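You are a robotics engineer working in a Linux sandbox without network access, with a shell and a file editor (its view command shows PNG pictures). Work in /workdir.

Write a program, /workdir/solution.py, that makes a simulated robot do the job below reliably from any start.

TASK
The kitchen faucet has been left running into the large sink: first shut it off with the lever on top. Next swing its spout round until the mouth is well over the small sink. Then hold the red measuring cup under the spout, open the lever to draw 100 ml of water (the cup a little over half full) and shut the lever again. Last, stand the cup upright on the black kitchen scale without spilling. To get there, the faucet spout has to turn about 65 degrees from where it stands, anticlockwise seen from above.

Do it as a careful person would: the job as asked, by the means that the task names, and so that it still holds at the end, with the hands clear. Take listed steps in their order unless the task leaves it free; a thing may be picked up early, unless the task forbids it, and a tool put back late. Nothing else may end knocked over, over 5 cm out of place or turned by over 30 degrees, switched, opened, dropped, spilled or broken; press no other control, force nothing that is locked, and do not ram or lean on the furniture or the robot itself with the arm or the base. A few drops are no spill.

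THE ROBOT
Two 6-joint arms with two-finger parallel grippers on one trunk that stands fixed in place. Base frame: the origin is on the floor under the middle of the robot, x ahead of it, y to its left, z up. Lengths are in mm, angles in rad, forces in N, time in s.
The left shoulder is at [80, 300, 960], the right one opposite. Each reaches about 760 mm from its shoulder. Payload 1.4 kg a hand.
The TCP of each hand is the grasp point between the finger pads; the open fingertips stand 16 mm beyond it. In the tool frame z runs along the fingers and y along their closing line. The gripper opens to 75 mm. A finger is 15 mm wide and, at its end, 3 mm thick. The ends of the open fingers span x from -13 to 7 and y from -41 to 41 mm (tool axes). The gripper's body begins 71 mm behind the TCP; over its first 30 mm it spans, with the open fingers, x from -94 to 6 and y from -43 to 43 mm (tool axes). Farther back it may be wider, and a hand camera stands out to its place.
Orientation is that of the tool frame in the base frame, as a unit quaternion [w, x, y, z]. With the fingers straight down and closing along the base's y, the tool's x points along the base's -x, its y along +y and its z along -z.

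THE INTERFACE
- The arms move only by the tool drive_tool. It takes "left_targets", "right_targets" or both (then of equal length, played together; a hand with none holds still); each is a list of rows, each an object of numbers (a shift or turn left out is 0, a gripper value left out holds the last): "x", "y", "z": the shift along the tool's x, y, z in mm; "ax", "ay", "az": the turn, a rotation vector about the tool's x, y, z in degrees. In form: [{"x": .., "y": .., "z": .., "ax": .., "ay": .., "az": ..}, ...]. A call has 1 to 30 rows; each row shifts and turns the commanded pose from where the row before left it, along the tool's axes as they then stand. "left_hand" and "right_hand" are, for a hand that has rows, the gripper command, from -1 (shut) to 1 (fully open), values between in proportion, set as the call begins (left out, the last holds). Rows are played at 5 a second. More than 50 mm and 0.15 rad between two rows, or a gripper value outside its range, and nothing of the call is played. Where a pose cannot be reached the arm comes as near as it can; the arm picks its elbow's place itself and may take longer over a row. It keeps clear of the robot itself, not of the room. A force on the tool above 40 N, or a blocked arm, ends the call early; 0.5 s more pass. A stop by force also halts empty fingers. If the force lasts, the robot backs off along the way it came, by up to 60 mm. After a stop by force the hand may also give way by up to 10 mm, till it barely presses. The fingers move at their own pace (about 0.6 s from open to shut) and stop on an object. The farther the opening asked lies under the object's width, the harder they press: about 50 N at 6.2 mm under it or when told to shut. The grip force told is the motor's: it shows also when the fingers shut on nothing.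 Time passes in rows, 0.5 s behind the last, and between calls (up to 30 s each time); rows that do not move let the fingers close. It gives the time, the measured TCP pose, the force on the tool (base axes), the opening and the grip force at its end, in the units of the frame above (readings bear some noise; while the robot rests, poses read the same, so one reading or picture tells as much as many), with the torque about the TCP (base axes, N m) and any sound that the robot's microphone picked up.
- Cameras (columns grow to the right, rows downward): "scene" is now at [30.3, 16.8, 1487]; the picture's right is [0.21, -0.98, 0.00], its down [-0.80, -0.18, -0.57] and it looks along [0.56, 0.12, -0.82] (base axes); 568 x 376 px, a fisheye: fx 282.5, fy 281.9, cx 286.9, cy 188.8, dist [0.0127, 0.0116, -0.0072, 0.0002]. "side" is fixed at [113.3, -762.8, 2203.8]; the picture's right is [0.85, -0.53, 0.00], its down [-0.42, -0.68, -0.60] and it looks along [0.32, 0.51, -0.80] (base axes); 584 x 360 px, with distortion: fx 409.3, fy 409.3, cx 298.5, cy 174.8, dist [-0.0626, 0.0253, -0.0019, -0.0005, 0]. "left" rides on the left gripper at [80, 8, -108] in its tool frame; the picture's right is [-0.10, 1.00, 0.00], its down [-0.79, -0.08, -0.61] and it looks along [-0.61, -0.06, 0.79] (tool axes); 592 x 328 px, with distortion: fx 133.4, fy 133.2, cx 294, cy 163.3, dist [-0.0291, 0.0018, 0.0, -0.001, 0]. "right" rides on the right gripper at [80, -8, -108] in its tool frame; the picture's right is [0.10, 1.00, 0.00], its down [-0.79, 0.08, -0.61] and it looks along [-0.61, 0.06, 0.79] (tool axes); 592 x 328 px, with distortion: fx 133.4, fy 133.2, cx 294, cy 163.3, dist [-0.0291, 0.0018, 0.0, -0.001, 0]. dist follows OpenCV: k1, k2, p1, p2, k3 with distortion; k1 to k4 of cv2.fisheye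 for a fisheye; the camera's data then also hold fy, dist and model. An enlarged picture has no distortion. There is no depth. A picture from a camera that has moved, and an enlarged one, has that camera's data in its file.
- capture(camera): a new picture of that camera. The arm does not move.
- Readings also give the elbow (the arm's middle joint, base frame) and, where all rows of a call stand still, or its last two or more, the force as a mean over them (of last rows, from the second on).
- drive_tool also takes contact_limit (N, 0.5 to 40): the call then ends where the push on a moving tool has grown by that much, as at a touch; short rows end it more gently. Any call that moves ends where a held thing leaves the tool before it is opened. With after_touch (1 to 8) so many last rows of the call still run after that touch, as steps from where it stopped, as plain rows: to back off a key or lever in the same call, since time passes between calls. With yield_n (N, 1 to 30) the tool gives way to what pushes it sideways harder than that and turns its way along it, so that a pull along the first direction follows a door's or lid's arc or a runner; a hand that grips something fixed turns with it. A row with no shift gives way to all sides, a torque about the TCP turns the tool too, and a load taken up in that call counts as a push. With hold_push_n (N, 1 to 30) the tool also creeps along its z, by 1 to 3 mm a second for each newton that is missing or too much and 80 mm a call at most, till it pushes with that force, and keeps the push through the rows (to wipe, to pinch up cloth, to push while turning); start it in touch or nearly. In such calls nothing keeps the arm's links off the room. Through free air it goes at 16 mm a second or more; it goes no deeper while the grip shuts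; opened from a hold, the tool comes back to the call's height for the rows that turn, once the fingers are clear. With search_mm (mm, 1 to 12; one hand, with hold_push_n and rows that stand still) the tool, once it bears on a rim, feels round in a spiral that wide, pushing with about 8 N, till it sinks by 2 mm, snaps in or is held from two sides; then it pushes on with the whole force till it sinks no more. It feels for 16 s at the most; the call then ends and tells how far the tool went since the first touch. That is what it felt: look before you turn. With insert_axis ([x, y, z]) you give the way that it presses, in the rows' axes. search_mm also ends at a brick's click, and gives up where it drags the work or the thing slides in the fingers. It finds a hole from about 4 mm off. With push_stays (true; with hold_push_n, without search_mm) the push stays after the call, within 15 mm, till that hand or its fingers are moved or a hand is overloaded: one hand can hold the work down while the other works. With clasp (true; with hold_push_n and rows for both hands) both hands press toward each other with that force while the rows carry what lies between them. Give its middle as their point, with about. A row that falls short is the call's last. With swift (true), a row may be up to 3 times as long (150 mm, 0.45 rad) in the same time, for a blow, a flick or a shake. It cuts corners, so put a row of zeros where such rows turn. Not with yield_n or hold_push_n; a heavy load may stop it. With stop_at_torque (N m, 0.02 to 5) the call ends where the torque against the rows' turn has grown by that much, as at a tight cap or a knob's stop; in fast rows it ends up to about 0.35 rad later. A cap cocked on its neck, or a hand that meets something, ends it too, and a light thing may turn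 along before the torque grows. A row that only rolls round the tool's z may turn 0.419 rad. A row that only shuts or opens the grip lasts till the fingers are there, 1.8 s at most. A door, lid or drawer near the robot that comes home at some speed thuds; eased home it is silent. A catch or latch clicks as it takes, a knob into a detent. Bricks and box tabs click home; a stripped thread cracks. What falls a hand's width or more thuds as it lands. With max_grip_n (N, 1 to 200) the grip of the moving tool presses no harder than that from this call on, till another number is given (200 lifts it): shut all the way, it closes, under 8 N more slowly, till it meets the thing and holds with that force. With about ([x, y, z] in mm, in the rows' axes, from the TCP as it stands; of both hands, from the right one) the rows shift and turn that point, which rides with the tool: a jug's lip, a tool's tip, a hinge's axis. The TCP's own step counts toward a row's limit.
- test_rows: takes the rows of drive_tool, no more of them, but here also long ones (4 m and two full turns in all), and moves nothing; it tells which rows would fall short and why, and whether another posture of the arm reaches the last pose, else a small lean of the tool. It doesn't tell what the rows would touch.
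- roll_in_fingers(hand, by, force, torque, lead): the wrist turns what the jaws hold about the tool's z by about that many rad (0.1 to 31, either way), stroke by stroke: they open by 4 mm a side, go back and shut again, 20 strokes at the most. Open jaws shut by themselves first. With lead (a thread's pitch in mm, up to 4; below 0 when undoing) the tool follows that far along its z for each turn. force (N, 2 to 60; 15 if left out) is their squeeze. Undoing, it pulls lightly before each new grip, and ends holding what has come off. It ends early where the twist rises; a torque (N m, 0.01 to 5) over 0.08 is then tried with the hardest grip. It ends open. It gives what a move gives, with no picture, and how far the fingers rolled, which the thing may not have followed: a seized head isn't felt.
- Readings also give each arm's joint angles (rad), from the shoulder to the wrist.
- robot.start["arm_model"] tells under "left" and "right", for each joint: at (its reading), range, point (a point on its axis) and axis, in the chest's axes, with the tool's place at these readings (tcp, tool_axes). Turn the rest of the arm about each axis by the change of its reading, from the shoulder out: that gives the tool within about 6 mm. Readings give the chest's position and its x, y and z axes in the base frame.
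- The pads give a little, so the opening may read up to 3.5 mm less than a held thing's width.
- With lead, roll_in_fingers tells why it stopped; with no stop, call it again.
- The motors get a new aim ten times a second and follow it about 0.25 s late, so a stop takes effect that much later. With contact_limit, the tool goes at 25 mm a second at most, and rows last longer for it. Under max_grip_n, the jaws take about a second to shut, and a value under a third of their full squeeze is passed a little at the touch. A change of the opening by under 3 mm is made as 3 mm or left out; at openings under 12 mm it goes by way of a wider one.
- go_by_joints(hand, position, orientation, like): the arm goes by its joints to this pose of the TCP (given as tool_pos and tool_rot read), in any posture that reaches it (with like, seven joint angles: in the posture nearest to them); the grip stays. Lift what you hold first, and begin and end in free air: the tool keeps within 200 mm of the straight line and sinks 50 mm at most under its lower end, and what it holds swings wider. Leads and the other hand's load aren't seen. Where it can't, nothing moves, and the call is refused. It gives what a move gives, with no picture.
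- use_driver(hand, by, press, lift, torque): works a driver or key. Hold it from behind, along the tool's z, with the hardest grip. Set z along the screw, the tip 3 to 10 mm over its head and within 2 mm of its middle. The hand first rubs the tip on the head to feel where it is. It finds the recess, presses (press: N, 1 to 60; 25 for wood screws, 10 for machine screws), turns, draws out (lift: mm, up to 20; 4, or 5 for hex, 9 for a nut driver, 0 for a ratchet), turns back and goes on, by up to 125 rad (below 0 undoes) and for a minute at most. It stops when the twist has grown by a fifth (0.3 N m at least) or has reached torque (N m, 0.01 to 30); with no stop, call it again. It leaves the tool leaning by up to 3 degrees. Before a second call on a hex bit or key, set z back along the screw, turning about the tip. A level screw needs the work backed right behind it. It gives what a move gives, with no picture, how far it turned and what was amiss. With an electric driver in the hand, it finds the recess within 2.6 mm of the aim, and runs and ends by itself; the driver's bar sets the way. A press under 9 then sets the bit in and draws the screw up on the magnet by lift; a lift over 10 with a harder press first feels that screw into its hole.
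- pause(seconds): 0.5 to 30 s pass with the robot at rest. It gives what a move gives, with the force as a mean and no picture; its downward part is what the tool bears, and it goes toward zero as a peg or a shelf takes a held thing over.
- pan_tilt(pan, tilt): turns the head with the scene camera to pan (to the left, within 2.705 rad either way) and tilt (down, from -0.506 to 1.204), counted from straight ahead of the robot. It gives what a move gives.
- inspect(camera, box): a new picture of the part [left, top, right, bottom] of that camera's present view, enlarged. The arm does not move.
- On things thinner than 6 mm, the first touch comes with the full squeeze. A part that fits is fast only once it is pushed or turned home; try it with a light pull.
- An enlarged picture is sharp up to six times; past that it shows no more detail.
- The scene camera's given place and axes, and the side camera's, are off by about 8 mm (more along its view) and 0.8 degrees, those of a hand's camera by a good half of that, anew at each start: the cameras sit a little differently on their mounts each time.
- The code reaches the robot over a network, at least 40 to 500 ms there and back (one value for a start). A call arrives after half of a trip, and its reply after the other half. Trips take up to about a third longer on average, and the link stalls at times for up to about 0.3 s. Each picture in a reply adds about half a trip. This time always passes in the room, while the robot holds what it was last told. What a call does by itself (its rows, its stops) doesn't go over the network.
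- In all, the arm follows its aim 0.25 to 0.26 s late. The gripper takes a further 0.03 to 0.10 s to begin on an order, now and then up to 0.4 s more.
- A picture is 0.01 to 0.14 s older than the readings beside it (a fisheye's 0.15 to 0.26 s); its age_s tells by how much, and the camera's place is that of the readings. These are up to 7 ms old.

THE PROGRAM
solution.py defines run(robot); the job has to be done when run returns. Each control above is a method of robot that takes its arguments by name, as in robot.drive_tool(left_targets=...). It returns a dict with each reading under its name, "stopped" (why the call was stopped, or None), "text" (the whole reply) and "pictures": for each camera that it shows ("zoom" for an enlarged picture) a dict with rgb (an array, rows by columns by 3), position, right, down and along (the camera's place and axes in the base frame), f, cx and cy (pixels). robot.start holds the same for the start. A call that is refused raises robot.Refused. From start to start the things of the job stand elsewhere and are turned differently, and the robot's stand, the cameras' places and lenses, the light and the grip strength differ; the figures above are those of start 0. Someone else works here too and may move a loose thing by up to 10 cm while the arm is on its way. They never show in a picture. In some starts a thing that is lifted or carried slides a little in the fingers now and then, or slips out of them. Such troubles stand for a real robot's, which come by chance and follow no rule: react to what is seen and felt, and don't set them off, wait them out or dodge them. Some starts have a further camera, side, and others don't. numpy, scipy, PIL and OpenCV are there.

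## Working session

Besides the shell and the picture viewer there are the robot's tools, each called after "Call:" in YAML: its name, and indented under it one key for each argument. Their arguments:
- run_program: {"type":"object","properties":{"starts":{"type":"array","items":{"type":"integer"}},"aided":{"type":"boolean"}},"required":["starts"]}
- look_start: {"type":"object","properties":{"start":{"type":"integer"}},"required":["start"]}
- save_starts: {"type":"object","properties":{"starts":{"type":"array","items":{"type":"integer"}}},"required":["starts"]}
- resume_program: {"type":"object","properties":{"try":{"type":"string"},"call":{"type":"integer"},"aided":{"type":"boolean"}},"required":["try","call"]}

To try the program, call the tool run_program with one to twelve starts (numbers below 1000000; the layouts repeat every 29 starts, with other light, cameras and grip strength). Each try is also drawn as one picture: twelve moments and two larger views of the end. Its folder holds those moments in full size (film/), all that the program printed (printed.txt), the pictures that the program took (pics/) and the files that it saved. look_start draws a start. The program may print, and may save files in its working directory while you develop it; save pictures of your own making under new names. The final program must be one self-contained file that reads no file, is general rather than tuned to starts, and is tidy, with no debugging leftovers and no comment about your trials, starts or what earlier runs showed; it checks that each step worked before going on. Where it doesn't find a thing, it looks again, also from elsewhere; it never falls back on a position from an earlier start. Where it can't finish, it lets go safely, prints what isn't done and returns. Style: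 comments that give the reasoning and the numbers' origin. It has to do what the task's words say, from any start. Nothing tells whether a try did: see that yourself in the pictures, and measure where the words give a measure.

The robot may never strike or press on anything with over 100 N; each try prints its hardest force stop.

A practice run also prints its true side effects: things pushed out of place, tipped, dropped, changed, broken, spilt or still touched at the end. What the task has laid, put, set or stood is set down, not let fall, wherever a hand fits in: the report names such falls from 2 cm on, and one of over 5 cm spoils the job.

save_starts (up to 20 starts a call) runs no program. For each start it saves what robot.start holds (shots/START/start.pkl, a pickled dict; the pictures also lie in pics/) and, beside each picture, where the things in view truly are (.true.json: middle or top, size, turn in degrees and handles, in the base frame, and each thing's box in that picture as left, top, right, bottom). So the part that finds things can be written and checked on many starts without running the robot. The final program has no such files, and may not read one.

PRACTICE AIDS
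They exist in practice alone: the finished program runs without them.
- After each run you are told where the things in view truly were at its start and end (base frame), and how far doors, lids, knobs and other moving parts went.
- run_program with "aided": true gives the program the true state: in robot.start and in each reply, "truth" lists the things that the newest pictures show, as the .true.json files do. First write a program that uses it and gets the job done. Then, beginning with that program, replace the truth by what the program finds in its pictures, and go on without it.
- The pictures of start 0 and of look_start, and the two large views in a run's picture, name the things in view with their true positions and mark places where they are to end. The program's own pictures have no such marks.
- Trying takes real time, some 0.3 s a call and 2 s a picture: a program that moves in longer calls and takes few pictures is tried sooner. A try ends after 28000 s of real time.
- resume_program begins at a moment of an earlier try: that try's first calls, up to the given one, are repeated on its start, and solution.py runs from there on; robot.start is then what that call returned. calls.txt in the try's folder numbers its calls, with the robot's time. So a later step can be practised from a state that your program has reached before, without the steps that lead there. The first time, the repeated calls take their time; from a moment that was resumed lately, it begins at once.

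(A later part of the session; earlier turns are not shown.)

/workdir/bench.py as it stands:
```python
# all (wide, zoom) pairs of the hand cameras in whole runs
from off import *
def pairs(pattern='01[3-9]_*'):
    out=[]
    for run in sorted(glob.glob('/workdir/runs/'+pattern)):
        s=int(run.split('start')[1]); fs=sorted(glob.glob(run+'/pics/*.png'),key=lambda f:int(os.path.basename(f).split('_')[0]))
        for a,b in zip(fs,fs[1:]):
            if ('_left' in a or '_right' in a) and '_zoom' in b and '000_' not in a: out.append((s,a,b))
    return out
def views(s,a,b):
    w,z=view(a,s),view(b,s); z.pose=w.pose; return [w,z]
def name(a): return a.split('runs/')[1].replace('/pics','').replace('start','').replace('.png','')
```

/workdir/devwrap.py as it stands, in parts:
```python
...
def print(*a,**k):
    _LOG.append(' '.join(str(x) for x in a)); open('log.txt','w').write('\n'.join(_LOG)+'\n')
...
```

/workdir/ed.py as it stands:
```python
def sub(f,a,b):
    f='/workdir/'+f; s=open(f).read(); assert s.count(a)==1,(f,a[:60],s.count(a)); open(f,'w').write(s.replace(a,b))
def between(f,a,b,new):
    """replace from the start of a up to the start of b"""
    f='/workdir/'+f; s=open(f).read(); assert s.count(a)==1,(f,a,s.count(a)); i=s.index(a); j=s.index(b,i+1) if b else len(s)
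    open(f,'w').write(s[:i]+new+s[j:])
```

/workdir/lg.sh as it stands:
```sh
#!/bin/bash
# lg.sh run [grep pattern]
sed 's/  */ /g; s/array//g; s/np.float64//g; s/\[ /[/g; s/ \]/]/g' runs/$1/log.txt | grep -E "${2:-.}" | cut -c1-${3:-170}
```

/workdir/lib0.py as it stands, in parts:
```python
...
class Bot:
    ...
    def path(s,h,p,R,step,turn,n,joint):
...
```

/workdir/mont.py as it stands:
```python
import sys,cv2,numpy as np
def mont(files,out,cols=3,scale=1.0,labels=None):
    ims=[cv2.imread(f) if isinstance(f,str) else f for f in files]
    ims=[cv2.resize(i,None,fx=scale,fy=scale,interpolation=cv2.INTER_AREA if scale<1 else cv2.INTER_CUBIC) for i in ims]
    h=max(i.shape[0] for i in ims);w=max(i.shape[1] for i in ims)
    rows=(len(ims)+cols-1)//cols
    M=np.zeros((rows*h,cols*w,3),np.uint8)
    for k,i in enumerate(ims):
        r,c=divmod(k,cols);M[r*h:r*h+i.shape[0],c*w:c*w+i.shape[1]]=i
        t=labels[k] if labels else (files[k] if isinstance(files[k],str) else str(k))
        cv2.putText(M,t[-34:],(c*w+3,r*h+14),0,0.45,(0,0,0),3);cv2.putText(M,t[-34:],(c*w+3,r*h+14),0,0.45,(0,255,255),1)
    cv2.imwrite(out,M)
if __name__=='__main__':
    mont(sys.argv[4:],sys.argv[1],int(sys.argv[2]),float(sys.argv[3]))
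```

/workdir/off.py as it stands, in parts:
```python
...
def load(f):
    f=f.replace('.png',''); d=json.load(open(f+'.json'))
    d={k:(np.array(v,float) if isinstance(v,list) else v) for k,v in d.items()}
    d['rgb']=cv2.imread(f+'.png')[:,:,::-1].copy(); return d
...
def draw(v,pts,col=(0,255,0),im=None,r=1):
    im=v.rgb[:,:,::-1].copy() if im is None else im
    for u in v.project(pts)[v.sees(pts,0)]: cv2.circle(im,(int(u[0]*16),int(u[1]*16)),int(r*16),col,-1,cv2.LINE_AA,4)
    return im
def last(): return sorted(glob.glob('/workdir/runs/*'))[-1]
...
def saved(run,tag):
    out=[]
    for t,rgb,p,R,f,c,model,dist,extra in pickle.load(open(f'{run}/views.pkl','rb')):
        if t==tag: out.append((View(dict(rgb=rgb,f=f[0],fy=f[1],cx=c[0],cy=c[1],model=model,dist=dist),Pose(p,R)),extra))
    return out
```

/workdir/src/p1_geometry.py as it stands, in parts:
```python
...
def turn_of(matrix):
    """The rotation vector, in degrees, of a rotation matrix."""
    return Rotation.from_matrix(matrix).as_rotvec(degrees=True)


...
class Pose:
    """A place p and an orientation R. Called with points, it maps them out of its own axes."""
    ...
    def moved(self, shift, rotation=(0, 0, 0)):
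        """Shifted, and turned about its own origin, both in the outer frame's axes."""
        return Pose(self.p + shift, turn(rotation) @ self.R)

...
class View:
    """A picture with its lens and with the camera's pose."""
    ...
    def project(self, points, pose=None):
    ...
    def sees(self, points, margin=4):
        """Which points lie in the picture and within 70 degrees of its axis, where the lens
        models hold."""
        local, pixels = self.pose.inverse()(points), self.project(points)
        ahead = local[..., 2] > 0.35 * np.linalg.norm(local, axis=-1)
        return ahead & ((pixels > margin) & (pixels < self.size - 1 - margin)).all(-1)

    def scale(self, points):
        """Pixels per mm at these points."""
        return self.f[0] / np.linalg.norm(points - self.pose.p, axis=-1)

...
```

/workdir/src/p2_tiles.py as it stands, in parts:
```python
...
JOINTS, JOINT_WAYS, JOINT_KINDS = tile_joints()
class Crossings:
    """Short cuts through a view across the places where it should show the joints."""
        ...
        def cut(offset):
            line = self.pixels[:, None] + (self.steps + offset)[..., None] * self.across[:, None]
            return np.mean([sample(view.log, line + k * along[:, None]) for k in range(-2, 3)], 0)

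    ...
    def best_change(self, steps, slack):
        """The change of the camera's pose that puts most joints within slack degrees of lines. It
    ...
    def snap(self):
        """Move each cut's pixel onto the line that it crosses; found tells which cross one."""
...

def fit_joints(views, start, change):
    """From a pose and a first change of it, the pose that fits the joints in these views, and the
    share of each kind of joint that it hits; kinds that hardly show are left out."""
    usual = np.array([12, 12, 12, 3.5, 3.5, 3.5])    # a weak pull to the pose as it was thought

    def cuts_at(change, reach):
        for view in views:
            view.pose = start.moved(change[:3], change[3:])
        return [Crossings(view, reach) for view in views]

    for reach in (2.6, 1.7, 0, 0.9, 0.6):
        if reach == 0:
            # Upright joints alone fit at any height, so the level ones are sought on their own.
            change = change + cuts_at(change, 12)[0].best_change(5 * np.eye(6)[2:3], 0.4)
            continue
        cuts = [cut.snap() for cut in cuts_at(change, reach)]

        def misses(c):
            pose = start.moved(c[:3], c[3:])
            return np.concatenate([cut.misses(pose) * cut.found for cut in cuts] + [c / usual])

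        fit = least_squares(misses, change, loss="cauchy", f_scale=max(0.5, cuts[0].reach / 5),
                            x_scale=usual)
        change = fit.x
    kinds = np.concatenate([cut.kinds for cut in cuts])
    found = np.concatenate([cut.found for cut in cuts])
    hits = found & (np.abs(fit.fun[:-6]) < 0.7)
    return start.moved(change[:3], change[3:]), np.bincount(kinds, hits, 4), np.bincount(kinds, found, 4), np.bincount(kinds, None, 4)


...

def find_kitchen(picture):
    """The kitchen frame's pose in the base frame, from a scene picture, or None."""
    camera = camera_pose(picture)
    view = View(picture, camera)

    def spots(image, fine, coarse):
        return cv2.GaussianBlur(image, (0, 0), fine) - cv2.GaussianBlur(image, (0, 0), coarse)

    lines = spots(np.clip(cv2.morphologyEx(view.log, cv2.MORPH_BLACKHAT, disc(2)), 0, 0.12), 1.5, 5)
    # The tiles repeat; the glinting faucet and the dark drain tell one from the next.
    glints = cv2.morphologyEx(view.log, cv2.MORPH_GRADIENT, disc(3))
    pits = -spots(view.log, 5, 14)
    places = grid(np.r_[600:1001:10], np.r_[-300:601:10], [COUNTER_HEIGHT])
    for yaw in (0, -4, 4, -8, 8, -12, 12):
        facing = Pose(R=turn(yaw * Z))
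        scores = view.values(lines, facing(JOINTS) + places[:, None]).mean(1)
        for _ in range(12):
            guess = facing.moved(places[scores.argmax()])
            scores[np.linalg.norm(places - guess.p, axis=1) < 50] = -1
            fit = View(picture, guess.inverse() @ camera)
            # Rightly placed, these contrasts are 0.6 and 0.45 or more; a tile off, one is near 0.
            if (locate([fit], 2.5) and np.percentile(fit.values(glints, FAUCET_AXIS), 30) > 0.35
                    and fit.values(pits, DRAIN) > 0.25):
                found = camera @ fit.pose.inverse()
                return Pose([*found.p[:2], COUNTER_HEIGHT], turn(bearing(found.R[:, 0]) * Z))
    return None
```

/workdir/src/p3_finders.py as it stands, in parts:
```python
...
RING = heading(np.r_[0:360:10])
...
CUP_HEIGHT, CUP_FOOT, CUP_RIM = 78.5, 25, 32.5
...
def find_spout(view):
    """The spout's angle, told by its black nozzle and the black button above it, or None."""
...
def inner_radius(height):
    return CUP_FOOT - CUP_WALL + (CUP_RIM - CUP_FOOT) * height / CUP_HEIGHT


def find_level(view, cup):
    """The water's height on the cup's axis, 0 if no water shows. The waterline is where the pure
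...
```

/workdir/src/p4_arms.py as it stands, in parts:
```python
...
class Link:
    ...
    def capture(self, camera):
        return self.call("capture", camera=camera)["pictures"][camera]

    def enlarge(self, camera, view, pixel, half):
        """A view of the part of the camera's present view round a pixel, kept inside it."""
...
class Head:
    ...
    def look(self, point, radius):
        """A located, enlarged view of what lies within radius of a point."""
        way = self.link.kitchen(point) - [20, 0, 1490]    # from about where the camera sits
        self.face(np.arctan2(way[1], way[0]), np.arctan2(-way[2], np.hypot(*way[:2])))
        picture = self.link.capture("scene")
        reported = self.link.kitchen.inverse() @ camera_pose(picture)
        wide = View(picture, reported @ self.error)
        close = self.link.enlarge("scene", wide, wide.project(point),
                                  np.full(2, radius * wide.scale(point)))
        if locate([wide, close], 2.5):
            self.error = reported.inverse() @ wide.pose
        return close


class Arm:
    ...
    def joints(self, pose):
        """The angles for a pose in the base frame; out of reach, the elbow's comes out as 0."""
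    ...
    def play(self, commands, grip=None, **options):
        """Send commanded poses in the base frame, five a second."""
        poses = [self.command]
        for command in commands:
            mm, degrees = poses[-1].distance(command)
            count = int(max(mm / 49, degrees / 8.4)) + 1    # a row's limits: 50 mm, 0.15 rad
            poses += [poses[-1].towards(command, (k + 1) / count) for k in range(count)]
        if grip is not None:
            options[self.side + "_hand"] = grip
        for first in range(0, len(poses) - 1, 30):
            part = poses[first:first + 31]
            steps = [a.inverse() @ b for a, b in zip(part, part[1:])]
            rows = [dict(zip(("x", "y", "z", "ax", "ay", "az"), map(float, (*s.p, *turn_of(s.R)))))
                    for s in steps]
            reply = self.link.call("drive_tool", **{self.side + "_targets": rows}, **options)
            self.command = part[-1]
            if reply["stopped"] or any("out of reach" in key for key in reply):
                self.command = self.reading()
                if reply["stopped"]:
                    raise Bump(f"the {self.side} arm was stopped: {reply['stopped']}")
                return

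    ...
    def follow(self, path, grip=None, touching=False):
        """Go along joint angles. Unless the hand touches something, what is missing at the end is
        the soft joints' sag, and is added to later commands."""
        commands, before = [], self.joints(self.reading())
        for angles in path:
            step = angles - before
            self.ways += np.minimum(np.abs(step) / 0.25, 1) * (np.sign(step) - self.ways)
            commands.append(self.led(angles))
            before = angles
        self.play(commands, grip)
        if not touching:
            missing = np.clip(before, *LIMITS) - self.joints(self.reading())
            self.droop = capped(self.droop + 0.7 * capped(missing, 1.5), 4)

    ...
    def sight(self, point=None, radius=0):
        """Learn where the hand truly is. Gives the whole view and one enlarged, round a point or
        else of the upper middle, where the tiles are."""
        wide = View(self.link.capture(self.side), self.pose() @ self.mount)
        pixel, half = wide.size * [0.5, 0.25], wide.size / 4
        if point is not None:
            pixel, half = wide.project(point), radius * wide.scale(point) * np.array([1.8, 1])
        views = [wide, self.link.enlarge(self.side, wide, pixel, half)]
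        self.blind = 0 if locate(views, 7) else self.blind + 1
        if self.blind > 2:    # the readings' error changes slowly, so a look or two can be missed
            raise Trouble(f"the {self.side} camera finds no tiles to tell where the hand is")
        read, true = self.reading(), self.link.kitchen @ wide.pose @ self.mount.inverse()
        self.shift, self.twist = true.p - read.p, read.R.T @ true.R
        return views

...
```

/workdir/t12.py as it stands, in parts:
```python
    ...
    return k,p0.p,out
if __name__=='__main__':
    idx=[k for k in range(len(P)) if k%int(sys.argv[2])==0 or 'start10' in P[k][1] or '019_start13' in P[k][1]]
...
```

View /workdir/v/a.png

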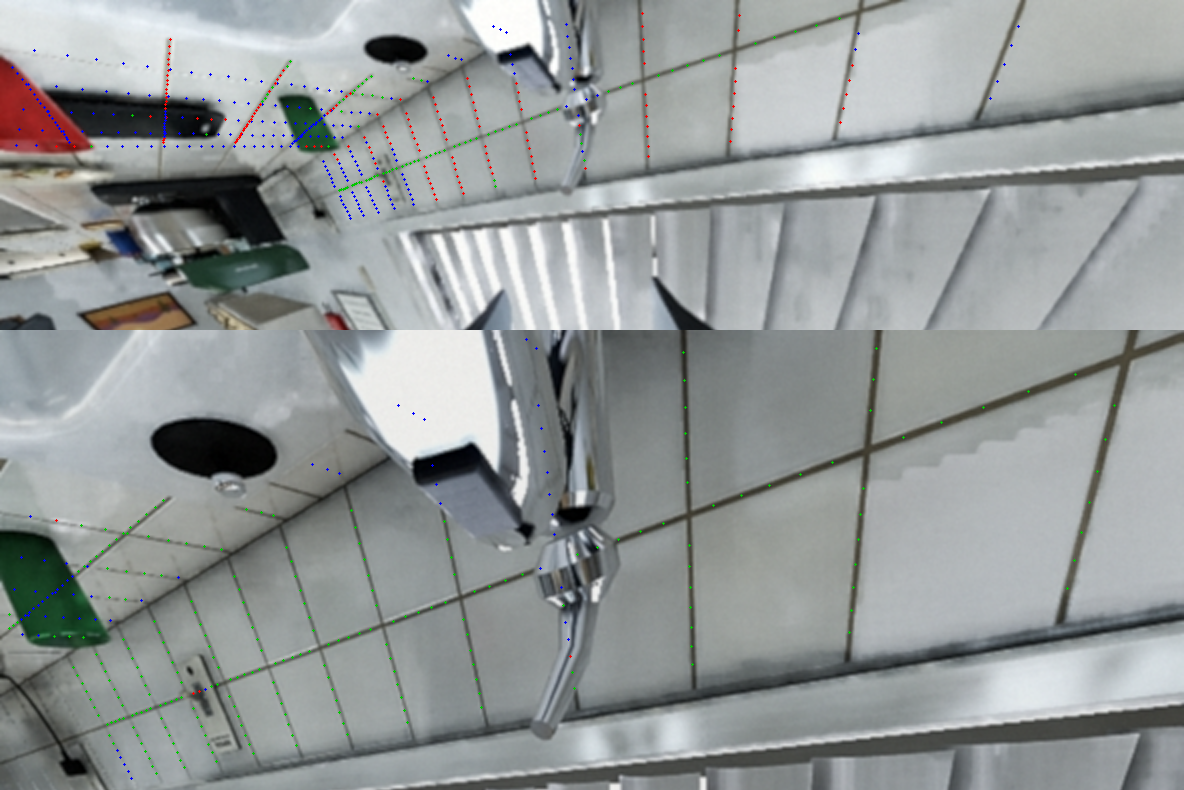

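```bash
cd /workdir && python3 - <<'E'
import sys; sys.path.insert(0,'/workdir')
from ed import *
f='src/p2_tiles.py'
between(f,'def fit_joints(views, start, change):','def find_kitchen(picture):','''def cuts_at(views, start, change, reach):
    for view in views:
        view.pose = start.moved(change[:3], change[3:])
    return [Crossings(view, reach) for view in views]


def fit_joints(views, start, change, doubt):
    """Improve a change of the views' pose till it fits the joints. Gives it with a score, which is
    0 for a fit that cannot be trusted."""
    for reach in (2.6, 1.7, 0.9, 0.6):
        cuts = [cut.snap() for cut in cuts_at(views, start, change, reach)]
        soft = max(0.5, cuts[0].reach / 5)

        def misses(c):
            pose = start.moved(c[:3], c[3:])
            off = np.concatenate([cut.misses(pose) * cut.found for cut in cuts]) / soft
            # Far-off lines are false ones and count little; the last terms pull to the old pose.
            return np.r_[soft * np.sign(off) * np.sqrt(np.log1p(off ** 2)), c / doubt]

        fit = least_squares(misses, change, x_scale=doubt, ftol=1e-4)
        change = fit.x
        if reach == 1.7:
            # Upright joints fit at any height, so the level ones get a search of their own.
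            lift = np.diag(doubt)[2:3] / 4
            change = change + cuts_at(views[:1], start, change, 10)[0].best_change(lift, 0.4)
    kinds, found = (np.concatenate([getattr(cut, k) for cut in cuts]) for k in ("kinds", "found"))
    hit = found & (np.abs(fit.fun[:-6]) < 0.52)    # within 0.7 pixels
    hits, seen = np.bincount(kinds, hit, 4), np.bincount(kinds, minlength=4)
    # Right fits hit 85 to 98 in 100 of the lines found, and a third or more of the wall's joints.
    trusted = (hit.sum() >= 50 and hit.sum() > 0.75 * found.sum() and (hits > 0.2 * seen - 3)[:2].all()
               and (np.abs(change) < 3.5 * doubt).all())
    fit_joints.last = hit.sum(), hit.sum() / max(found.sum(), 1), change, hits, seen
    return change, trusted * (hits / np.sqrt(seen + 10)).sum() / np.sqrt(seen + 1).sum(), fit_joints.last


def locate(views, mm, degrees):
    """Correct the pose of views taken from one place, usually off by so many mm and degrees, so
    that the joints fit. Tells whether they do; if not, the pose is left as it was."""
    start, doubt = views[0].pose, np.repeat([mm, degrees], 3).astype(float)
    if views[0].sees(JOINTS).sum() < 40:
        return False
    # At a grazing angle the joints crowd and can mislead the search, so no turn is tried too.
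    turned = Crossings(views[0], 4 * degrees).best_change(np.diag(doubt)[3:] / 4, 0.15 * degrees)
    change, score, locate.last = max((fit_joints(views, start, first, doubt) for first in (turned, np.zeros(6))),
                        key=lambda fit: fit[1])
    for view in views:
        view.pose = start.moved(change[:3], change[3:]) if score else start
    return bool(score)


''')
sub(f,'locate([fit], 2.5)','locate([fit], 12, 1)')
f='src/p4_arms.py'
sub(f,'locate([wide, close], 2.5)','locate([wide, close], 8, 1)')
between(f,'        wide = View(self.link.capture(self.side), self.pose() @ self.mount)','        if self.blind > 2:','''        # The first look has the readings' whole error to find. From one posture to the next, the
        # camera's place then keeps its error within 4 mm, while its direction changes by up to 3.
        for doubt in ((3.5, 1.8) if self.shift.any() else (12, 2.8), (12, 2.8)):
            wide = View(self.link.capture(self.side), self.pose() @ self.mount)
            pixel, half = wide.size * [0.5, 0.25], wide.size / 4
            if point is not None:
                pixel, half = wide.project(point), radius * wide.scale(point) * np.array([1.8, 1])
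            views = [wide, self.link.enlarge(self.side, wide, pixel, half)]
            if locate(views, *doubt):
                self.blind = 0
                break
        else:
            self.blind += 1
''')
sub(f,"        self.play(commands, grip)\n","        self.play(commands + commands[-1:], grip)    # a still row lets the soft arm come to rest\n")
E
cat > t14.py <<'E'
from bench import *
import multiprocessing as mp
cv2.setNumThreads(1)
def job(arg):
    run,seed=arg; rng=np.random.default_rng(seed); out=[]; st={}; e=rng.normal(0,7,3)*[1,1,.3]
    for s,a,b in pairs(run):
        d=json.load(open(b.replace('.png','.json')))
        if d['cy']<310 or int(os.path.basename(a)[:3])>int(sys.argv[1]): continue
        side='L' if 'left' in a else 'R'
        vs=views(s,a,b); p0=vs[0].pose
        sh,tw=st.get(side,(e,np.eye(3)))
        for n,doubt in enumerate(((3.5,1.8) if side in st else (12,2.8),(12,2.8))):
            for v in vs: v.pose=Pose(p0.p+sh,p0.R@tw)
            ok=locate(vs,*doubt); d=vs[0].pose
            if ok: break
        jump=np.abs(d.p-p0.p-sh).max() if side in st else 0
        if ok: st[side]=(d.p-p0.p,p0.R.T@d.R)
        out.append((name(a),ok,n,round(jump),p0.p.round(),(d.p-p0.p).round(),turn_of(p0.R.T@d.R).round(1),locate.last[3].astype(int),locate.last[4].astype(int),round(locate.last[1],2)))
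    return out
if __name__=='__main__':
    with mp.Pool() as pool: R=pool.map(job,[(r,k) for k,r in enumerate(sys.argv[2:])],1)
    print(sum(map(len,R)),'sights; jumps',np.bincount([o[3] for r in R for o in r]))
    for r in R:
        for o in r:
            if not o[1] or o[2] or o[3]>5: print(*o)
E
export OMP_NUM_THREADS=1 OPENBLAS_NUM_THREADS=1; time python3 t14.py 200 $(ls runs | grep '^01[5-9]') | sed 's/\. / /g; s/\.\]/]/g; s/  */ /g; s/\[ /[/g; s/ \]/]/g'
```

```text
530 sights; jumps [126 174 92 67 29 18 4 4 5 2 4 4 0 0 0 0 0 0 1]
015_0/120_left True 0 6 [-313 183 222] [-2 -1 -6] [1.3 1.8 0.7] [199 90 23 30] [344 124 171 118] 0.86
015_15/154_right True 0 7 [-459 -562 123] [1 0 -11] [0.6 -0.5 3.9] [92 39 0 0] [148 58 3 0] 0.9
015_24/064_left True 1 3 [-278 -5 123] [-11 -7 -4] [-0.4 2.5 1.3] [156 78 18 77] [341 117 175 142] 0.75
015_24/117_right True 0 9 [-419 -231 111] [-12 -8 -5] [-0.4 0.7 4.2] [267 99 16 18] [336 129 78 42] 0.96
017_24/112_right True 0 10 [-418 -233 108] [-12 -9 -5] [-0.4 0.7 4.2] [281 100 13 18] [350 128 74 39] 0.97
018_6/165_right True 0 6 [-386 -610 125] [4 4 4] [-1.9 -2.1 0.6] [231 80 109 88] [320 110 209 160] 0.93
018_8/176_right True 0 6 [-438 -600 130] [1 -3 -5] [1.7 1.7 -1.5] [246 87 128 81] [354 121 240 167] 0.97
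018_9/106_right True 0 8 [-391 -299 115] [-0 -16 -8] [4.1 1.3 -2.9] [186 82 15 11] [307 112 46 12] 0.98
018_9/158_right True 1 18 [-460 -669 136] [-8 2 -9] [3.8 1.2 -2.1] [162 59 143 86] [261 87 255 191] 0.95
019_10/012_left False 1 0 [-326 172 217] [13 -22 2] [0 0 0] [152 113 32 21] [343 120 184 132] 0.66
019_10/018_left True 0 8 [-280 7 214] [-0 6 5] [2.1 -1.5 5] [147 43 0 0] [148 50 0 0] 0.99
019_10/026_left False 1 0 [-139 8 157] [-1 3 4] [2.3 -1.5 4.7] [63 1 0 0] [67 1 0 0] 1.0
019_10/033_left True 0 11 [-322 181 260] [10 0 4] [1.1 -0.2 3.1] [233 95 35 46] [306 105 116 71] 0.97
019_10/039_left True 0 9 [-281 13 216] [0 6 5] [2.2 -1.5 4.9] [163 49 0 0] [163 57 0 0] 1.0
019_10/048_left False 1 0 [-184 9 233] [-1 3 5] [2.3 -1.5 4.7] [64 5 0 0] [72 5 0 0] 1.0
019_10/050_left False 1 0 [-184 9 233] [-1 3 5] [2.3 -1.5 4.7] [64 5 0 0] [72 5 0 0] 1.0
019_10/056_left False 1 0 [-139 9 232] [-1 3 5] [2.3 -1.5 4.7] [64 5 0 0] [72 5 0 0] 1.0
019_10/061_left True 0 11 [-324 180 295] [11 1 4] [1.1 -0.3 3.2] [253 102 35 23] [314 110 80 37] 0.98
019_11/018_left True 1 2 [-282 15 220] [2 -6 -11] [3 1.8 -0.5] [181 60 0 0] [183 69 0 0] 0.99
019_13/021_left True 0 8 [-284 12 215] [10 3 -9] [4.9 -1.9 4] [181 60 2 0] [186 69 2 0] 1.0
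019_13/037_left False 1 0 [-146 10 171] [13 -0 -10] [5 -1.7 3.8] [61 2 0 0] [64 2 0 0] 1.0
019_13/045_left True 1 8 [-328 181 272] [18 -8 -8] [3 0.8 0.8] [224 94 14 37] [298 103 83 44] 0.98
019_13/051_left True 0 11 [-286 14 223] [10 3 -10] [4.7 -1.8 4] [177 57 1 0] [182 65 1 0] 0.99
019_13/067_left False 1 0 [-148 8 173] [13 1 -10] [5 -1.5 3.9] [61 4 0 0] [69 4 0 0] 1.0
019_13/071_left False 1 0 [-146 11 172] [13 1 -10] [5 -1.5 3.9] [61 4 0 0] [69 4 0 0] 1.0
019_13/079_left True 0 8 [-328 180 274] [18 -8 -9] [2.9 0.8 0.8] [219 94 22 38] [299 103 87 48] 0.98
019_13/084_left True 0 11 [-284 15 222] [10 3 -10] [4.7 -1.8 4] [180 57 2 0] [185 66 2 0] 0.99
019_13/093_left False 1 0 [-191 10 247] [12 -1 -10] [4.8 -1.7 3.8] [62 4 0 0] [69 4 0 0] 1.0
019_13/095_left False 1 0 [-191 10 247] [12 -1 -10] [4.8 -1.7 3.8] [62 4 0 0] [69 4 0 0] 1.0
019_13/103_left True 0 7 [-351 173 299] [15 -8 -11] [2.9 0.8 0.9] [242 105 29 34] [315 114 70 34] 0.98
019_13/130_left False 1 0 [-339 139 336] [13 -5 -12] [3.1 0.7 0.9] [42 20 11 1] [131 44 17 1] 0.69
019_14/018_left True 0 7 [-273 7 211] [11 -6 6] [1.2 0.9 -2] [132 39 0 0] [134 44 0 0] 0.99
019_16/018_left True 0 10 [-278 10 220] [13 9 -10] [3.7 -1.9 -0.2] [174 55 2 0] [179 65 2 0] 0.99
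019_16/054_left True 0 10 [-333 174 237] [12 -2 -8] [2 0.7 -3.3] [242 108 33 51] [328 120 122 75] 0.97
019_16/064_left True 0 6 [-267 165 186] [10 4 -10] [3.1 -0.2 -2.2] [165 72 3 11] [309 113 54 23] 0.91
019_16/075_left True 0 7 [-305 -54 130] [12 11 -7] [3.9 -1.2 -0.2] [236 88 14 29] [337 125 108 63] 0.92
019_16/114_right True 0 10 [-380 -313 115] [-0 -12 -11] [4.7 -0.1 -0.1] [186 76 8 5] [299 111 44 10] 0.98
real	1m2.107s
user	1m52.816s
sys	0m2.586s
```

```bash
cd /workdir && python3 - <<'E'
import sys; sys.path.insert(0,'/workdir')
from ed import *
sub('src/p4_arms.py','''        # The first look has the readings' whole error to find. From one posture to the next, the
        # camera's place then keeps its error within 4 mm, while its direction changes by up to 3.
        for doubt in ((3.5, 1.8) if''','''        # The first look has the readings' whole error to find; from one posture to the next it then
        # changes by some 5 mm and 2 degrees. A failed look is repeated, allowing for more.
        for doubt in ((5, 2) if''')
E
awk '$2>93 && $2<200' runs/019_start12/calls.txt | tr '\n' ';' | sed 's/ s / /g; s/drive_tool/D/g; s/capture/C/g; s/inspect/I/g'; echo; ls runs/019_start12/pics | grep png | awk -F_ '$1>108 && $1<200' | tr '\n' ' '; ls runs/019_start12/ runs/019_start12/film
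```

```text
97 94.2 D;98 94.3 C;99 94.5 I;100 94.7 C;101 94.8 I;102 98.2 D;103 98.3 C;104 98.5 I;105 99.7 D;106 99.8 C;107 100.0 I;108 102.3 D;109 102.4 C;110 102.6 I;111 105.5 D;112 106.3 D;113 106.4 C;114 106.6 I;115 108.3 D;116 108.5 C;117 108.6 I;118 110.5 D;119 111.4 D;120 112.2 D;121 113.0 D;122 113.9 D;123 114.7 D;124 115.5 D;125 116.3 D;126 120.2 D;127 122.8 pause;128 125.6 D;129 129.8 D;130 129.9 C;131 130.1 I;132 131.5 pan_tilt;133 132.6 pause;134 132.7 C;135 132.9 I;136 136.8 D;137 136.9 C;138 137.1 I;139 137.3 C;140 137.4 I;141 141.3 D;142 142.1 D;143 142.9 D;144 143.7 D;145 144.6 D;146 145.4 D;147 146.2 D;148 148.4 D;149 150.8 D;150 153.5 D;151 155.5 D;152 155.6 C;153 155.8 I;154 156.0 C;155 156.1 I;156 160.1 D;157 160.2 C;158 160.4 I;159 161.5 D;160 161.6 C;161 161.8 I;162 163.5 D;163 163.7 C;164 163.8 I;165 166.4 D;166 167.2 D;167 168.0 D;168 168.8 D;169 169.0 C;170 169.1 I;171 170.9 D;172 171.7 D;173 172.5 D;174 172.7 C;175 172.8 I;176 174.8 D;177 175.6 D;178 176.4 D;179 177.2 D;180 178.1 D;181 178.9 D;182 179.7 D;183 182.9 D;184 185.6 pause;185 188.4 D;186 191.8 D;187 191.9 C;188 192.1 I;189 192.3 C;190 192.4 I;191 196.1 D;192 196.2 C;193 196.4 I;194 196.6 C;195 196.8 I;
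109_zoom.png 112_right.png 113_zoom.png 114_right.png 115_zoom.png 117_right.png 118_zoom.png 121_right.png 122_zoom.png 124_left.png 125_zoom.png 129_left.png 130_zoom.png 132_left.png 133_zoom.png 149_right.png 150_zoom.png 153_scene.png 154_zoom.png 156_right.png 157_zoom.png 158_right.png 159_zoom.png 173_right.png 174_zoom.png 175_right.png 176_zoom.png 179_right.png 180_zoom.png 182_right.png 183_zoom.png 185_left.png 186_zoom.png 192_left.png 193_zoom.png 197_left.png 198_zoom.png runs/019_start12/:
calls.txt
film
film.png
log.txt
pics
printed.txt
solution.py
views.pkl

runs/019_start12/film:
00_0s.png
01_46s.png
02_78s.png
03_130s.png
04_192s.png
05_286s.png
06_394s.png
07_456s.png
08_542s.png
09_635s.png
10_765s.png
11_849s.png
```

```bash
cd /workdir && python3 mont.py v/a.png 3 0.75 runs/019_start12/pics/{117_right,132_left,149_right,154_zoom,158_right,179_right}.png runs/019_start12/film/03_130s.png runs/019_start12/pics/{192_left,153_scene}.png; python3 -c "
import cv2; print(cv2.imread('/workdir/v/a.png').shape)"
```

```text
(1278, 1440, 3)
```

View /workdir/v/a.png

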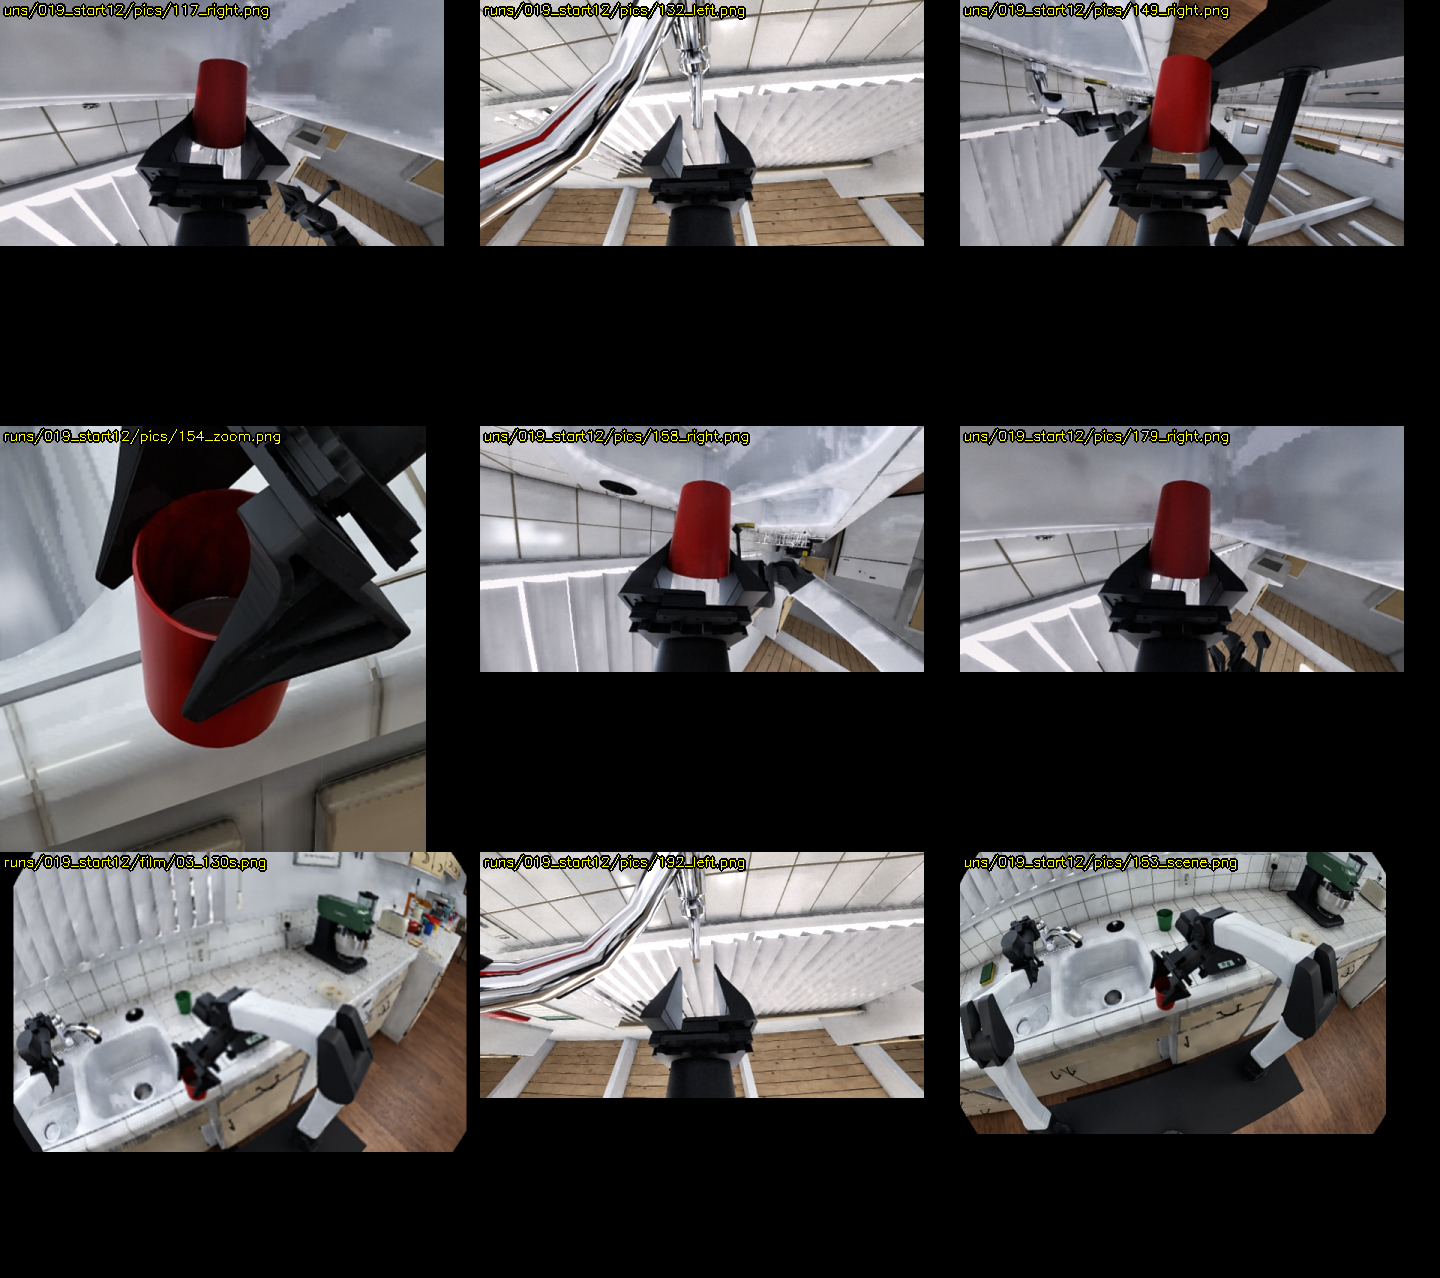

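```bash
cd /workdir && cat > solution.py <<'E'
def run(robot):
    s=robot.start
    print({k:s[k] for k in s if k.startswith('right_') and k!='right_torque'})
    r=robot.capture(camera='scene')
    print([(t['name'],t.get('now'),t.get('centre'),t.get('tilt')) for t in r['truth'] if t['name'] in('faucet spout','measuring cup')])
    robot.capture(camera='right'); robot.inspect(camera='right',box=[220,100,380,240]); robot.capture(camera='left')
E
```

```text
(no output)
```

Call:
resume_program:
  try: "019_start12"
  call: 127
  aided: true

```text
start 12: the program ran to its end; ended at 124 s after 4 calls; force stops 0; side effects: measure is still touched; tap lever is still touched; picture: runs/020_start12/film.png
truly, at the start (base frame, mm): faucet lever middle [789.0, 250.0, 1071.0], turned to 20.0 degrees (shut 0.0, open 32.0); faucet spout middle [693.0, 291.0, 1029.0], turned to -22.0 degrees (shut -22.0, open 62.0); measuring cup middle [490.0, -228.0, 949.0], turned 176.0 degrees; kitchen scale pan top [527.0, -380.0, 928.0], turned -90.0 degrees; kitchen scale tare button middle [423.0, -435.0, 929.0], slid to -0.0 (shut 0.0, open 2.0); kitchen scale middle [509.0, -380.0, 919.0], turned -90.0 degrees; lime peel middle [435.0, -817.0, 923.0], turned 15.0 degrees; dessert plate middle [435.0, -850.0, 920.0], turned 0.0 degrees; orange peel middle [409.0, -865.0, 923.0], turned 14.0 degrees
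truly, at the end (base frame, mm): faucet lever middle [782.0, 250.0, 1064.0], turned to -0.0 degrees (shut 0.0, open 32.0); faucet spout middle [713.0, 177.0, 1029.0], turned to 41.4 degrees (shut -22.0, open 62.0); measuring cup middle [626.0, 97.0, 894.0], turned -158.0 degrees; kitchen scale pan top [527.0, -380.0, 928.0], turned -90.0 degrees; sink stopper middle [805.0, -50.0, 924.0], turned 0.0 degrees; measuring cup middle [709.0, -250.0, 949.0], turned 0.0 degrees; sponge middle [785.0, 610.0, 925.0]
truly, parts that move: faucet lever turns from 0 (shut) to 32 (open) degrees: 20 at the start, -0 to 20 on the way, -0 at the end; faucet spout turns from -22 (shut) to 62 (open) degrees: -22 at the start, -22 to 41.4 on the way, 41.4 at the end; kitchen scale tare button slides from 0 (shut) to 2 (open) mm: -0 at the start, -0 to -0 on the way, -0 at the end; blind vane seventeen turns from 0 (shut) to 70 (open) degrees: 0 at the start, 0 to 0 on the way, 0 at the end; blind vane eighteen turns from 0 (shut) to 70 (open) degrees: 0 at the start, 0 to 0 on the way, 0 at the end; blind vane sixteen turns from 0 (shut) to 70 (open) degrees: 0 at the start, 0 to 0 on the way, 0 at the end; blind vane nineteen turns from 0 (shut) to 70 (open) degrees: 0 at the start, 0 to 0 on the way, 0 at the end; sponge drawer slides from 0 (shut) to 390 (open) mm: 0 at the start, 0 to 0 on the way, 0 at the end
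{'right_tool_pos': [636.4, 99.5, 906.4], 'right_tool_rot': [0.572, -0.244, 0.76, 0.19], 'right_force': [-4.2, -3.2, 0.9], 'right_mean force': [-4.09, -2.92, 0.43], 'right_grip_width': 62.6, 'right_grasp_force': 17.6, 'right_joint angles': [0.597, 1.018, 0.0, 1.134, -0.304, 1.536, 0.0], 'right_elbow': [262.0, -162.0, 1099.0]}
[('faucet spout', 41.4, [713.0, 177.0, 1029.0], None), ('measuring cup', None, [626.0, 97.0, 894.0], 13), ('measuring cup', None, [709.0, -250.0, 949.0], 0)]
```

Call:
resume_program:
  try: "019_start12"
  call: 128
  aided: true

```text
start 12: the program ran to its end; ended at 126 s after 4 calls; force stops 0; side effects: measure is still touched; tap lever is still touched; picture: runs/021_start12/film.png
truly, at the start (base frame, mm): faucet lever middle [789.0, 250.0, 1071.0], turned to 20.0 degrees (shut 0.0, open 32.0); faucet spout middle [693.0, 291.0, 1029.0], turned to -22.0 degrees (shut -22.0, open 62.0); measuring cup middle [490.0, -228.0, 949.0], turned 176.0 degrees; kitchen scale pan top [527.0, -380.0, 928.0], turned -90.0 degrees; kitchen scale tare button middle [423.0, -435.0, 929.0], slid to -0.0 (shut 0.0, open 2.0); kitchen scale middle [509.0, -380.0, 919.0], turned -90.0 degrees; lime peel middle [435.0, -817.0, 923.0], turned 15.0 degrees; dessert plate middle [435.0, -850.0, 920.0], turned 0.0 degrees; orange peel middle [409.0, -865.0, 923.0], turned 14.0 degrees
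truly, at the end (base frame, mm): faucet lever middle [782.0, 250.0, 1064.0], turned to -0.0 degrees (shut 0.0, open 32.0); faucet spout middle [713.0, 177.0, 1029.0], turned to 41.4 degrees (shut -22.0, open 62.0); measuring cup middle [536.0, 34.0, 1006.0], turned -152.0 degrees; kitchen scale pan top [527.0, -380.0, 928.0], turned -90.0 degrees; sink stopper middle [805.0, -50.0, 924.0], turned 0.0 degrees; measuring cup middle [709.0, -250.0, 949.0], turned 0.0 degrees; sponge middle [785.0, 610.0, 925.0]; kitchen scale middle [509.0, -380.0, 919.0], turned -90.0 degrees
truly, parts that move: faucet lever turns from 0 (shut) to 32 (open) degrees: 20 at the start, -0 to 20 on the way, -0 at the end; faucet spout turns from -22 (shut) to 62 (open) degrees: -22 at the start, -22 to 41.4 on the way, 41.4 at the end; kitchen scale tare button slides from 0 (shut) to 2 (open) mm: -0 at the start, -0 to -0 on the way, -0 at the end
{'right_tool_pos': [549.5, 35.6, 1018.6], 'right_tool_rot': [0.568, -0.244, 0.762, 0.189], 'right_force': [3.7, 3.7, -1.1], 'right_grip_width': 61.2, 'right_grasp_force': 16.5, 'right_joint angles': [0.59, 0.442, 0.0, 1.649, -0.236, 1.531, -0.002], 'right_elbow': [170.9, -226.0, 1199.1]}
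[('faucet spout', 41.4, [713.0, 177.0, 1029.0], None), ('measuring cup', None, [536.0, 34.0, 1006.0], 14), ('measuring cup', None, [709.0, -250.0, 949.0], 0)]
```

```bash
cd /workdir && cat > t10.py <<'E'
from off import *
for f in sorted(glob.glob('runs/019_start12/pics/*_scene.png'))[:9]:
    v=view(f,12); ok=locate([v],12,1); print(f[-13:],ok,find_spout(v),round(find_spout.last[0],2))
for f in ['149_right','156_right','158_right','173_right','175_right','179_right','182_right']:
    v=view('runs/019_start12/pics/'+f,12); ok=locate([v],12,2.8); print(f,ok,v.pose.p)
E
python3 t10.py; python3 mont.py v/a.png 3 0.8 runs/021_start12/pics/001_scene.png runs/019_start12/pics/{153_scene,156_right,175_right}.png runs/019_start12/pics/{157_zoom,174_zoom}.png 2>&1 | tail -1; ls runs/021_start12/pics
```

```text
000_scene.png True -21.5 1.08
006_scene.png True -21.5 1.11
053_scene.png True -21.5 1.06
071_scene.png True 42.0 1.36
076_scene.png True 41.5 1.44
089_scene.png True 41.5 1.44
153_scene.png True 41.5 1.43
214_scene.png True 48.0 1.42
249_scene.png True 55.0 1.12
149_right True [-441.9 -479.9   95.4]
156_right True [-360.5 -300.5  123. ]
158_right True [-360.5 -300.3  123. ]
173_right True [-363.9 -300.6  130.2]
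175_right True [-363.9 -300.6  130.4]
179_right True [-246.6 -216.6  -39.3]
182_right True [-246.3 -216.9  -39.6]

149_scene.json
149_scene.png
150_right.json
150_right.png
151_zoom.json
151_zoom.png
152_left.json
152_left.png
```

```bash
cd /workdir && cat > t10.py <<'E'
from off import *
ims=[];labs=[]
for run,ks in (('019_start12',(0,1,2,3)),('019_start14',(0,1,3)),('019_start16',(0,))):
    L=saved('runs/'+run,'level')
    for k in ks:
        v,ex=L[k]; cup=Pose(ex[0],ex[1]); lv=find_level(v,cup)
        im=draw(v,cup(RING*CUP_RIM+CUP_HEIGHT*Z)); 
        if lv: im=draw(v,cup(RING*inner_radius(lv)+lv*Z),(255,255,0),im)
        ims.append(im[40:440,60:460]); labs.append(f'{run[-2:]} {k} lv {lv} {find_level.last[1].max():.2f}')
mont(ims,'v/a.png',4,.8,labels=labs)
E
python3 t10.py; ./lg.sh 019_start14 'held|level|holds|gap' ; ./lg.sh 019_start16 'held|level|holds|gap' | cut -c1-60
```

```text
108.3 held foot [2.2 1.6 -56.] axis [0.2 -0.1] w 61.2 fit 0.46 centre [-392.8 -511.5 131.2] true (([-397., -514., 133.]), 0)
111.9 held foot [2.3 1.5 -55.9] axis [0.2 -0.1] w 61.2 fit 0.44 centre [-273.5 -233.7 114.3] true (([-272., -241., 113.]), 1)
116.2 held foot [2.4 1.4 -55.7] axis [-0.5 -0.1] w 61.2 fit 0.57 centre [-161.4 -154.8 -11.6] true (([-162., -162., -14.]), 12)
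155.9 held foot [-0.6 1.5 -56.7] axis [2.6 -0.1] w 61.2 fit 0.57 centre [-479.4 -352.7 104.1] true (([-477., -351., 101.]), 3)
158.8 level 17.75 0.42 cup [-475.6 -353.1 57.7] axis [0.6 2.7 57.2] true (([-477., -351., 102.]), 3)
the cup holds 23 ml 8 8.3
163.2 held foot [2.1 1.4 -55.8] axis [0.3 -0.1] w 61.3 fit 0.51 centre [-277. -233. 114.4] true (([-280., -233., 114.]), 3)
167.2 held foot [2.5 1.4 -55.7] axis [-0.2 -0.1] w 61.2 fit 0.56 centre [-159.9 -152.9 -11.4] true (([-280., -233., 114.]), 3)
183.6 held foot [-0.5 1.5 -56.7] axis [2.5 -0.1] w 61.5 fit 0.57 centre [-478.5 -353.3 104.2] true (([-475., -353., 103.]), 3)
183.6 level 39.0 0.43 cup [-472.7 -355.8 56.5] axis [0.9 2.2 57.2] true (([-475., -353., 103.]), 3)
the cup holds 69 ml 10 9.761362095057565
188.4 held foot [2.1 1.4 -55.8] axis [0.1 -0.1] w 61.5 fit 0.52 centre [-278.3 -233.9 110.6] true (([-281., -236., 111.]), 2)
192.7 held foot [2.7 1.4 -55.6] axis [-0.9 -0.1] w 61.5 fit 0.60 centre [-161.5 -153. -10.4] true (([-164., -157., -13.]), 12)
207.2 held foot [-0.5 1.7 -56.8] axis [2.9 -0.1] w 61.5 fit 0.49 centre [-477.1 -352.8 104.1] true (([-473., -354., 103.]), 4)
207.2 level 49.5 0.41 cup [-469. -357.1 56.2] axis [0.1 2.9 57.2] true (([-473., -354., 103.]), 4)
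the cup holds 95 ml 5 9.761362095057565
211.8 held foot [2.1 1.4 -55.9] axis [0.4 -0.1] w 61.5 fit 0.54 centre [-277.7 -231.5 111.6] true (([-279., -235., 112.]), 3)
215.8 held foot [2.8 1.4 -55.9] axis [-0.1 -0.1] w 61.5 fit 0.61 centre [-162.4 -151.2 -12.8] true (([-165., -157., -16.]), 12)
229.6 held foot [-0.6 1.7 -56.8] axis [2.8 -0.1] w 61.5 fit 0.47 centre [-476.5 -353.8 104.7] true (([-472., -355., 103.]), 4)
229.6 level 53.5 0.40 cup [-468.6 -357.9 57.5] axis [-0.2 2.2 57.3] true (([-472., -355., 103.]), 4)
the cup holds 105 ml 1 9.761362095057565
248.0 held foot [2.1 1.5 -56.2] axis [1. -0.1] w 61.5 fit 0.52 centre [-406.1 -606. 126.7] true (([-415., -602., 129.]), 3)
251.2 held foot [2.2 1.6 -56.] axis [0.2 -0.1] w 61.5 fit 0.49 centre [-300.2 -628.4 107.7] true (([-305., -632., 108.]), 1)
254.0 held foot [1.3 1.6 -56.5] axis [1.9 -0.1] w 61.5 fit 0.53 centre [-296.7 -632.4 76.1] true (([-302., -635., 77.]), 0)
262.9 set down gap [0.9 -1.8 -0.2]
 99.1 held foot [-2.7 0.3 -55.9] axis [1.2 -0.] w 60.9 fit 0
102.5 held foot [-2.6 0.3 -56.] axis [1.1 -0.] w 60.9 fit 0.
107.4 held foot [-2.5 0.2 -55.8] axis [0.9 -0.] w 60.9 fit 0
145.9 held foot [-4.2 1.7 -54.8] axis [1.4 -0.] w 60.9 fit 0
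149.3 level 17.75 0.46 cup [-495.2 -353.1 84.3] axis [6.2 -4
the cup holds 23 ml 8 8.3
154.4 held foot [-1.5 1. -54.3] axis [-1.3 -0.] w 60.9 fit 0
159.3 held foot [-0.9 1. -54.3] axis [-1.2 -0.] w 60.9 fit 0
177.2 held foot [-3. 2. -52.5] axis [-3.9 -0.] w 60.2 fit 0.
177.2 level 33.75 0.45 cup [-498.8 -351.5 85.6] axis [4.8 -5
the cup holds 57 ml 10 9.761362095057565
182.9 held foot [-0.1 1.8 -50.4] axis [-7.6 -0.] w 59.8 fit 
188.3 held foot [0. 1.6 -50.4] axis [-7.7 -0.] w 59.8 fit 0.
207.8 held foot [-2.4 1.9 -51.2] axis [-6.1 -0.] w 60.2 fit 
207.8 level 49.75 0.42 cup [-490.3 -355.9 82.3] axis [4.8 -2
the cup holds 95 ml 9 9.761362095057565
227.6 held foot [-0.3 2. -50.4] axis [-8.6 -0.] w 60.2 fit 0
231.7 held foot [-0.2 2. -50.2] axis [-8.5 -0.] w 60.2 fit 0
234.0 held foot [-1.4 1.9 -50.7] axis [-7.3 -0.] w 60.2 fit 
243.5 set down gap [8.1 -1. -0.7]
```

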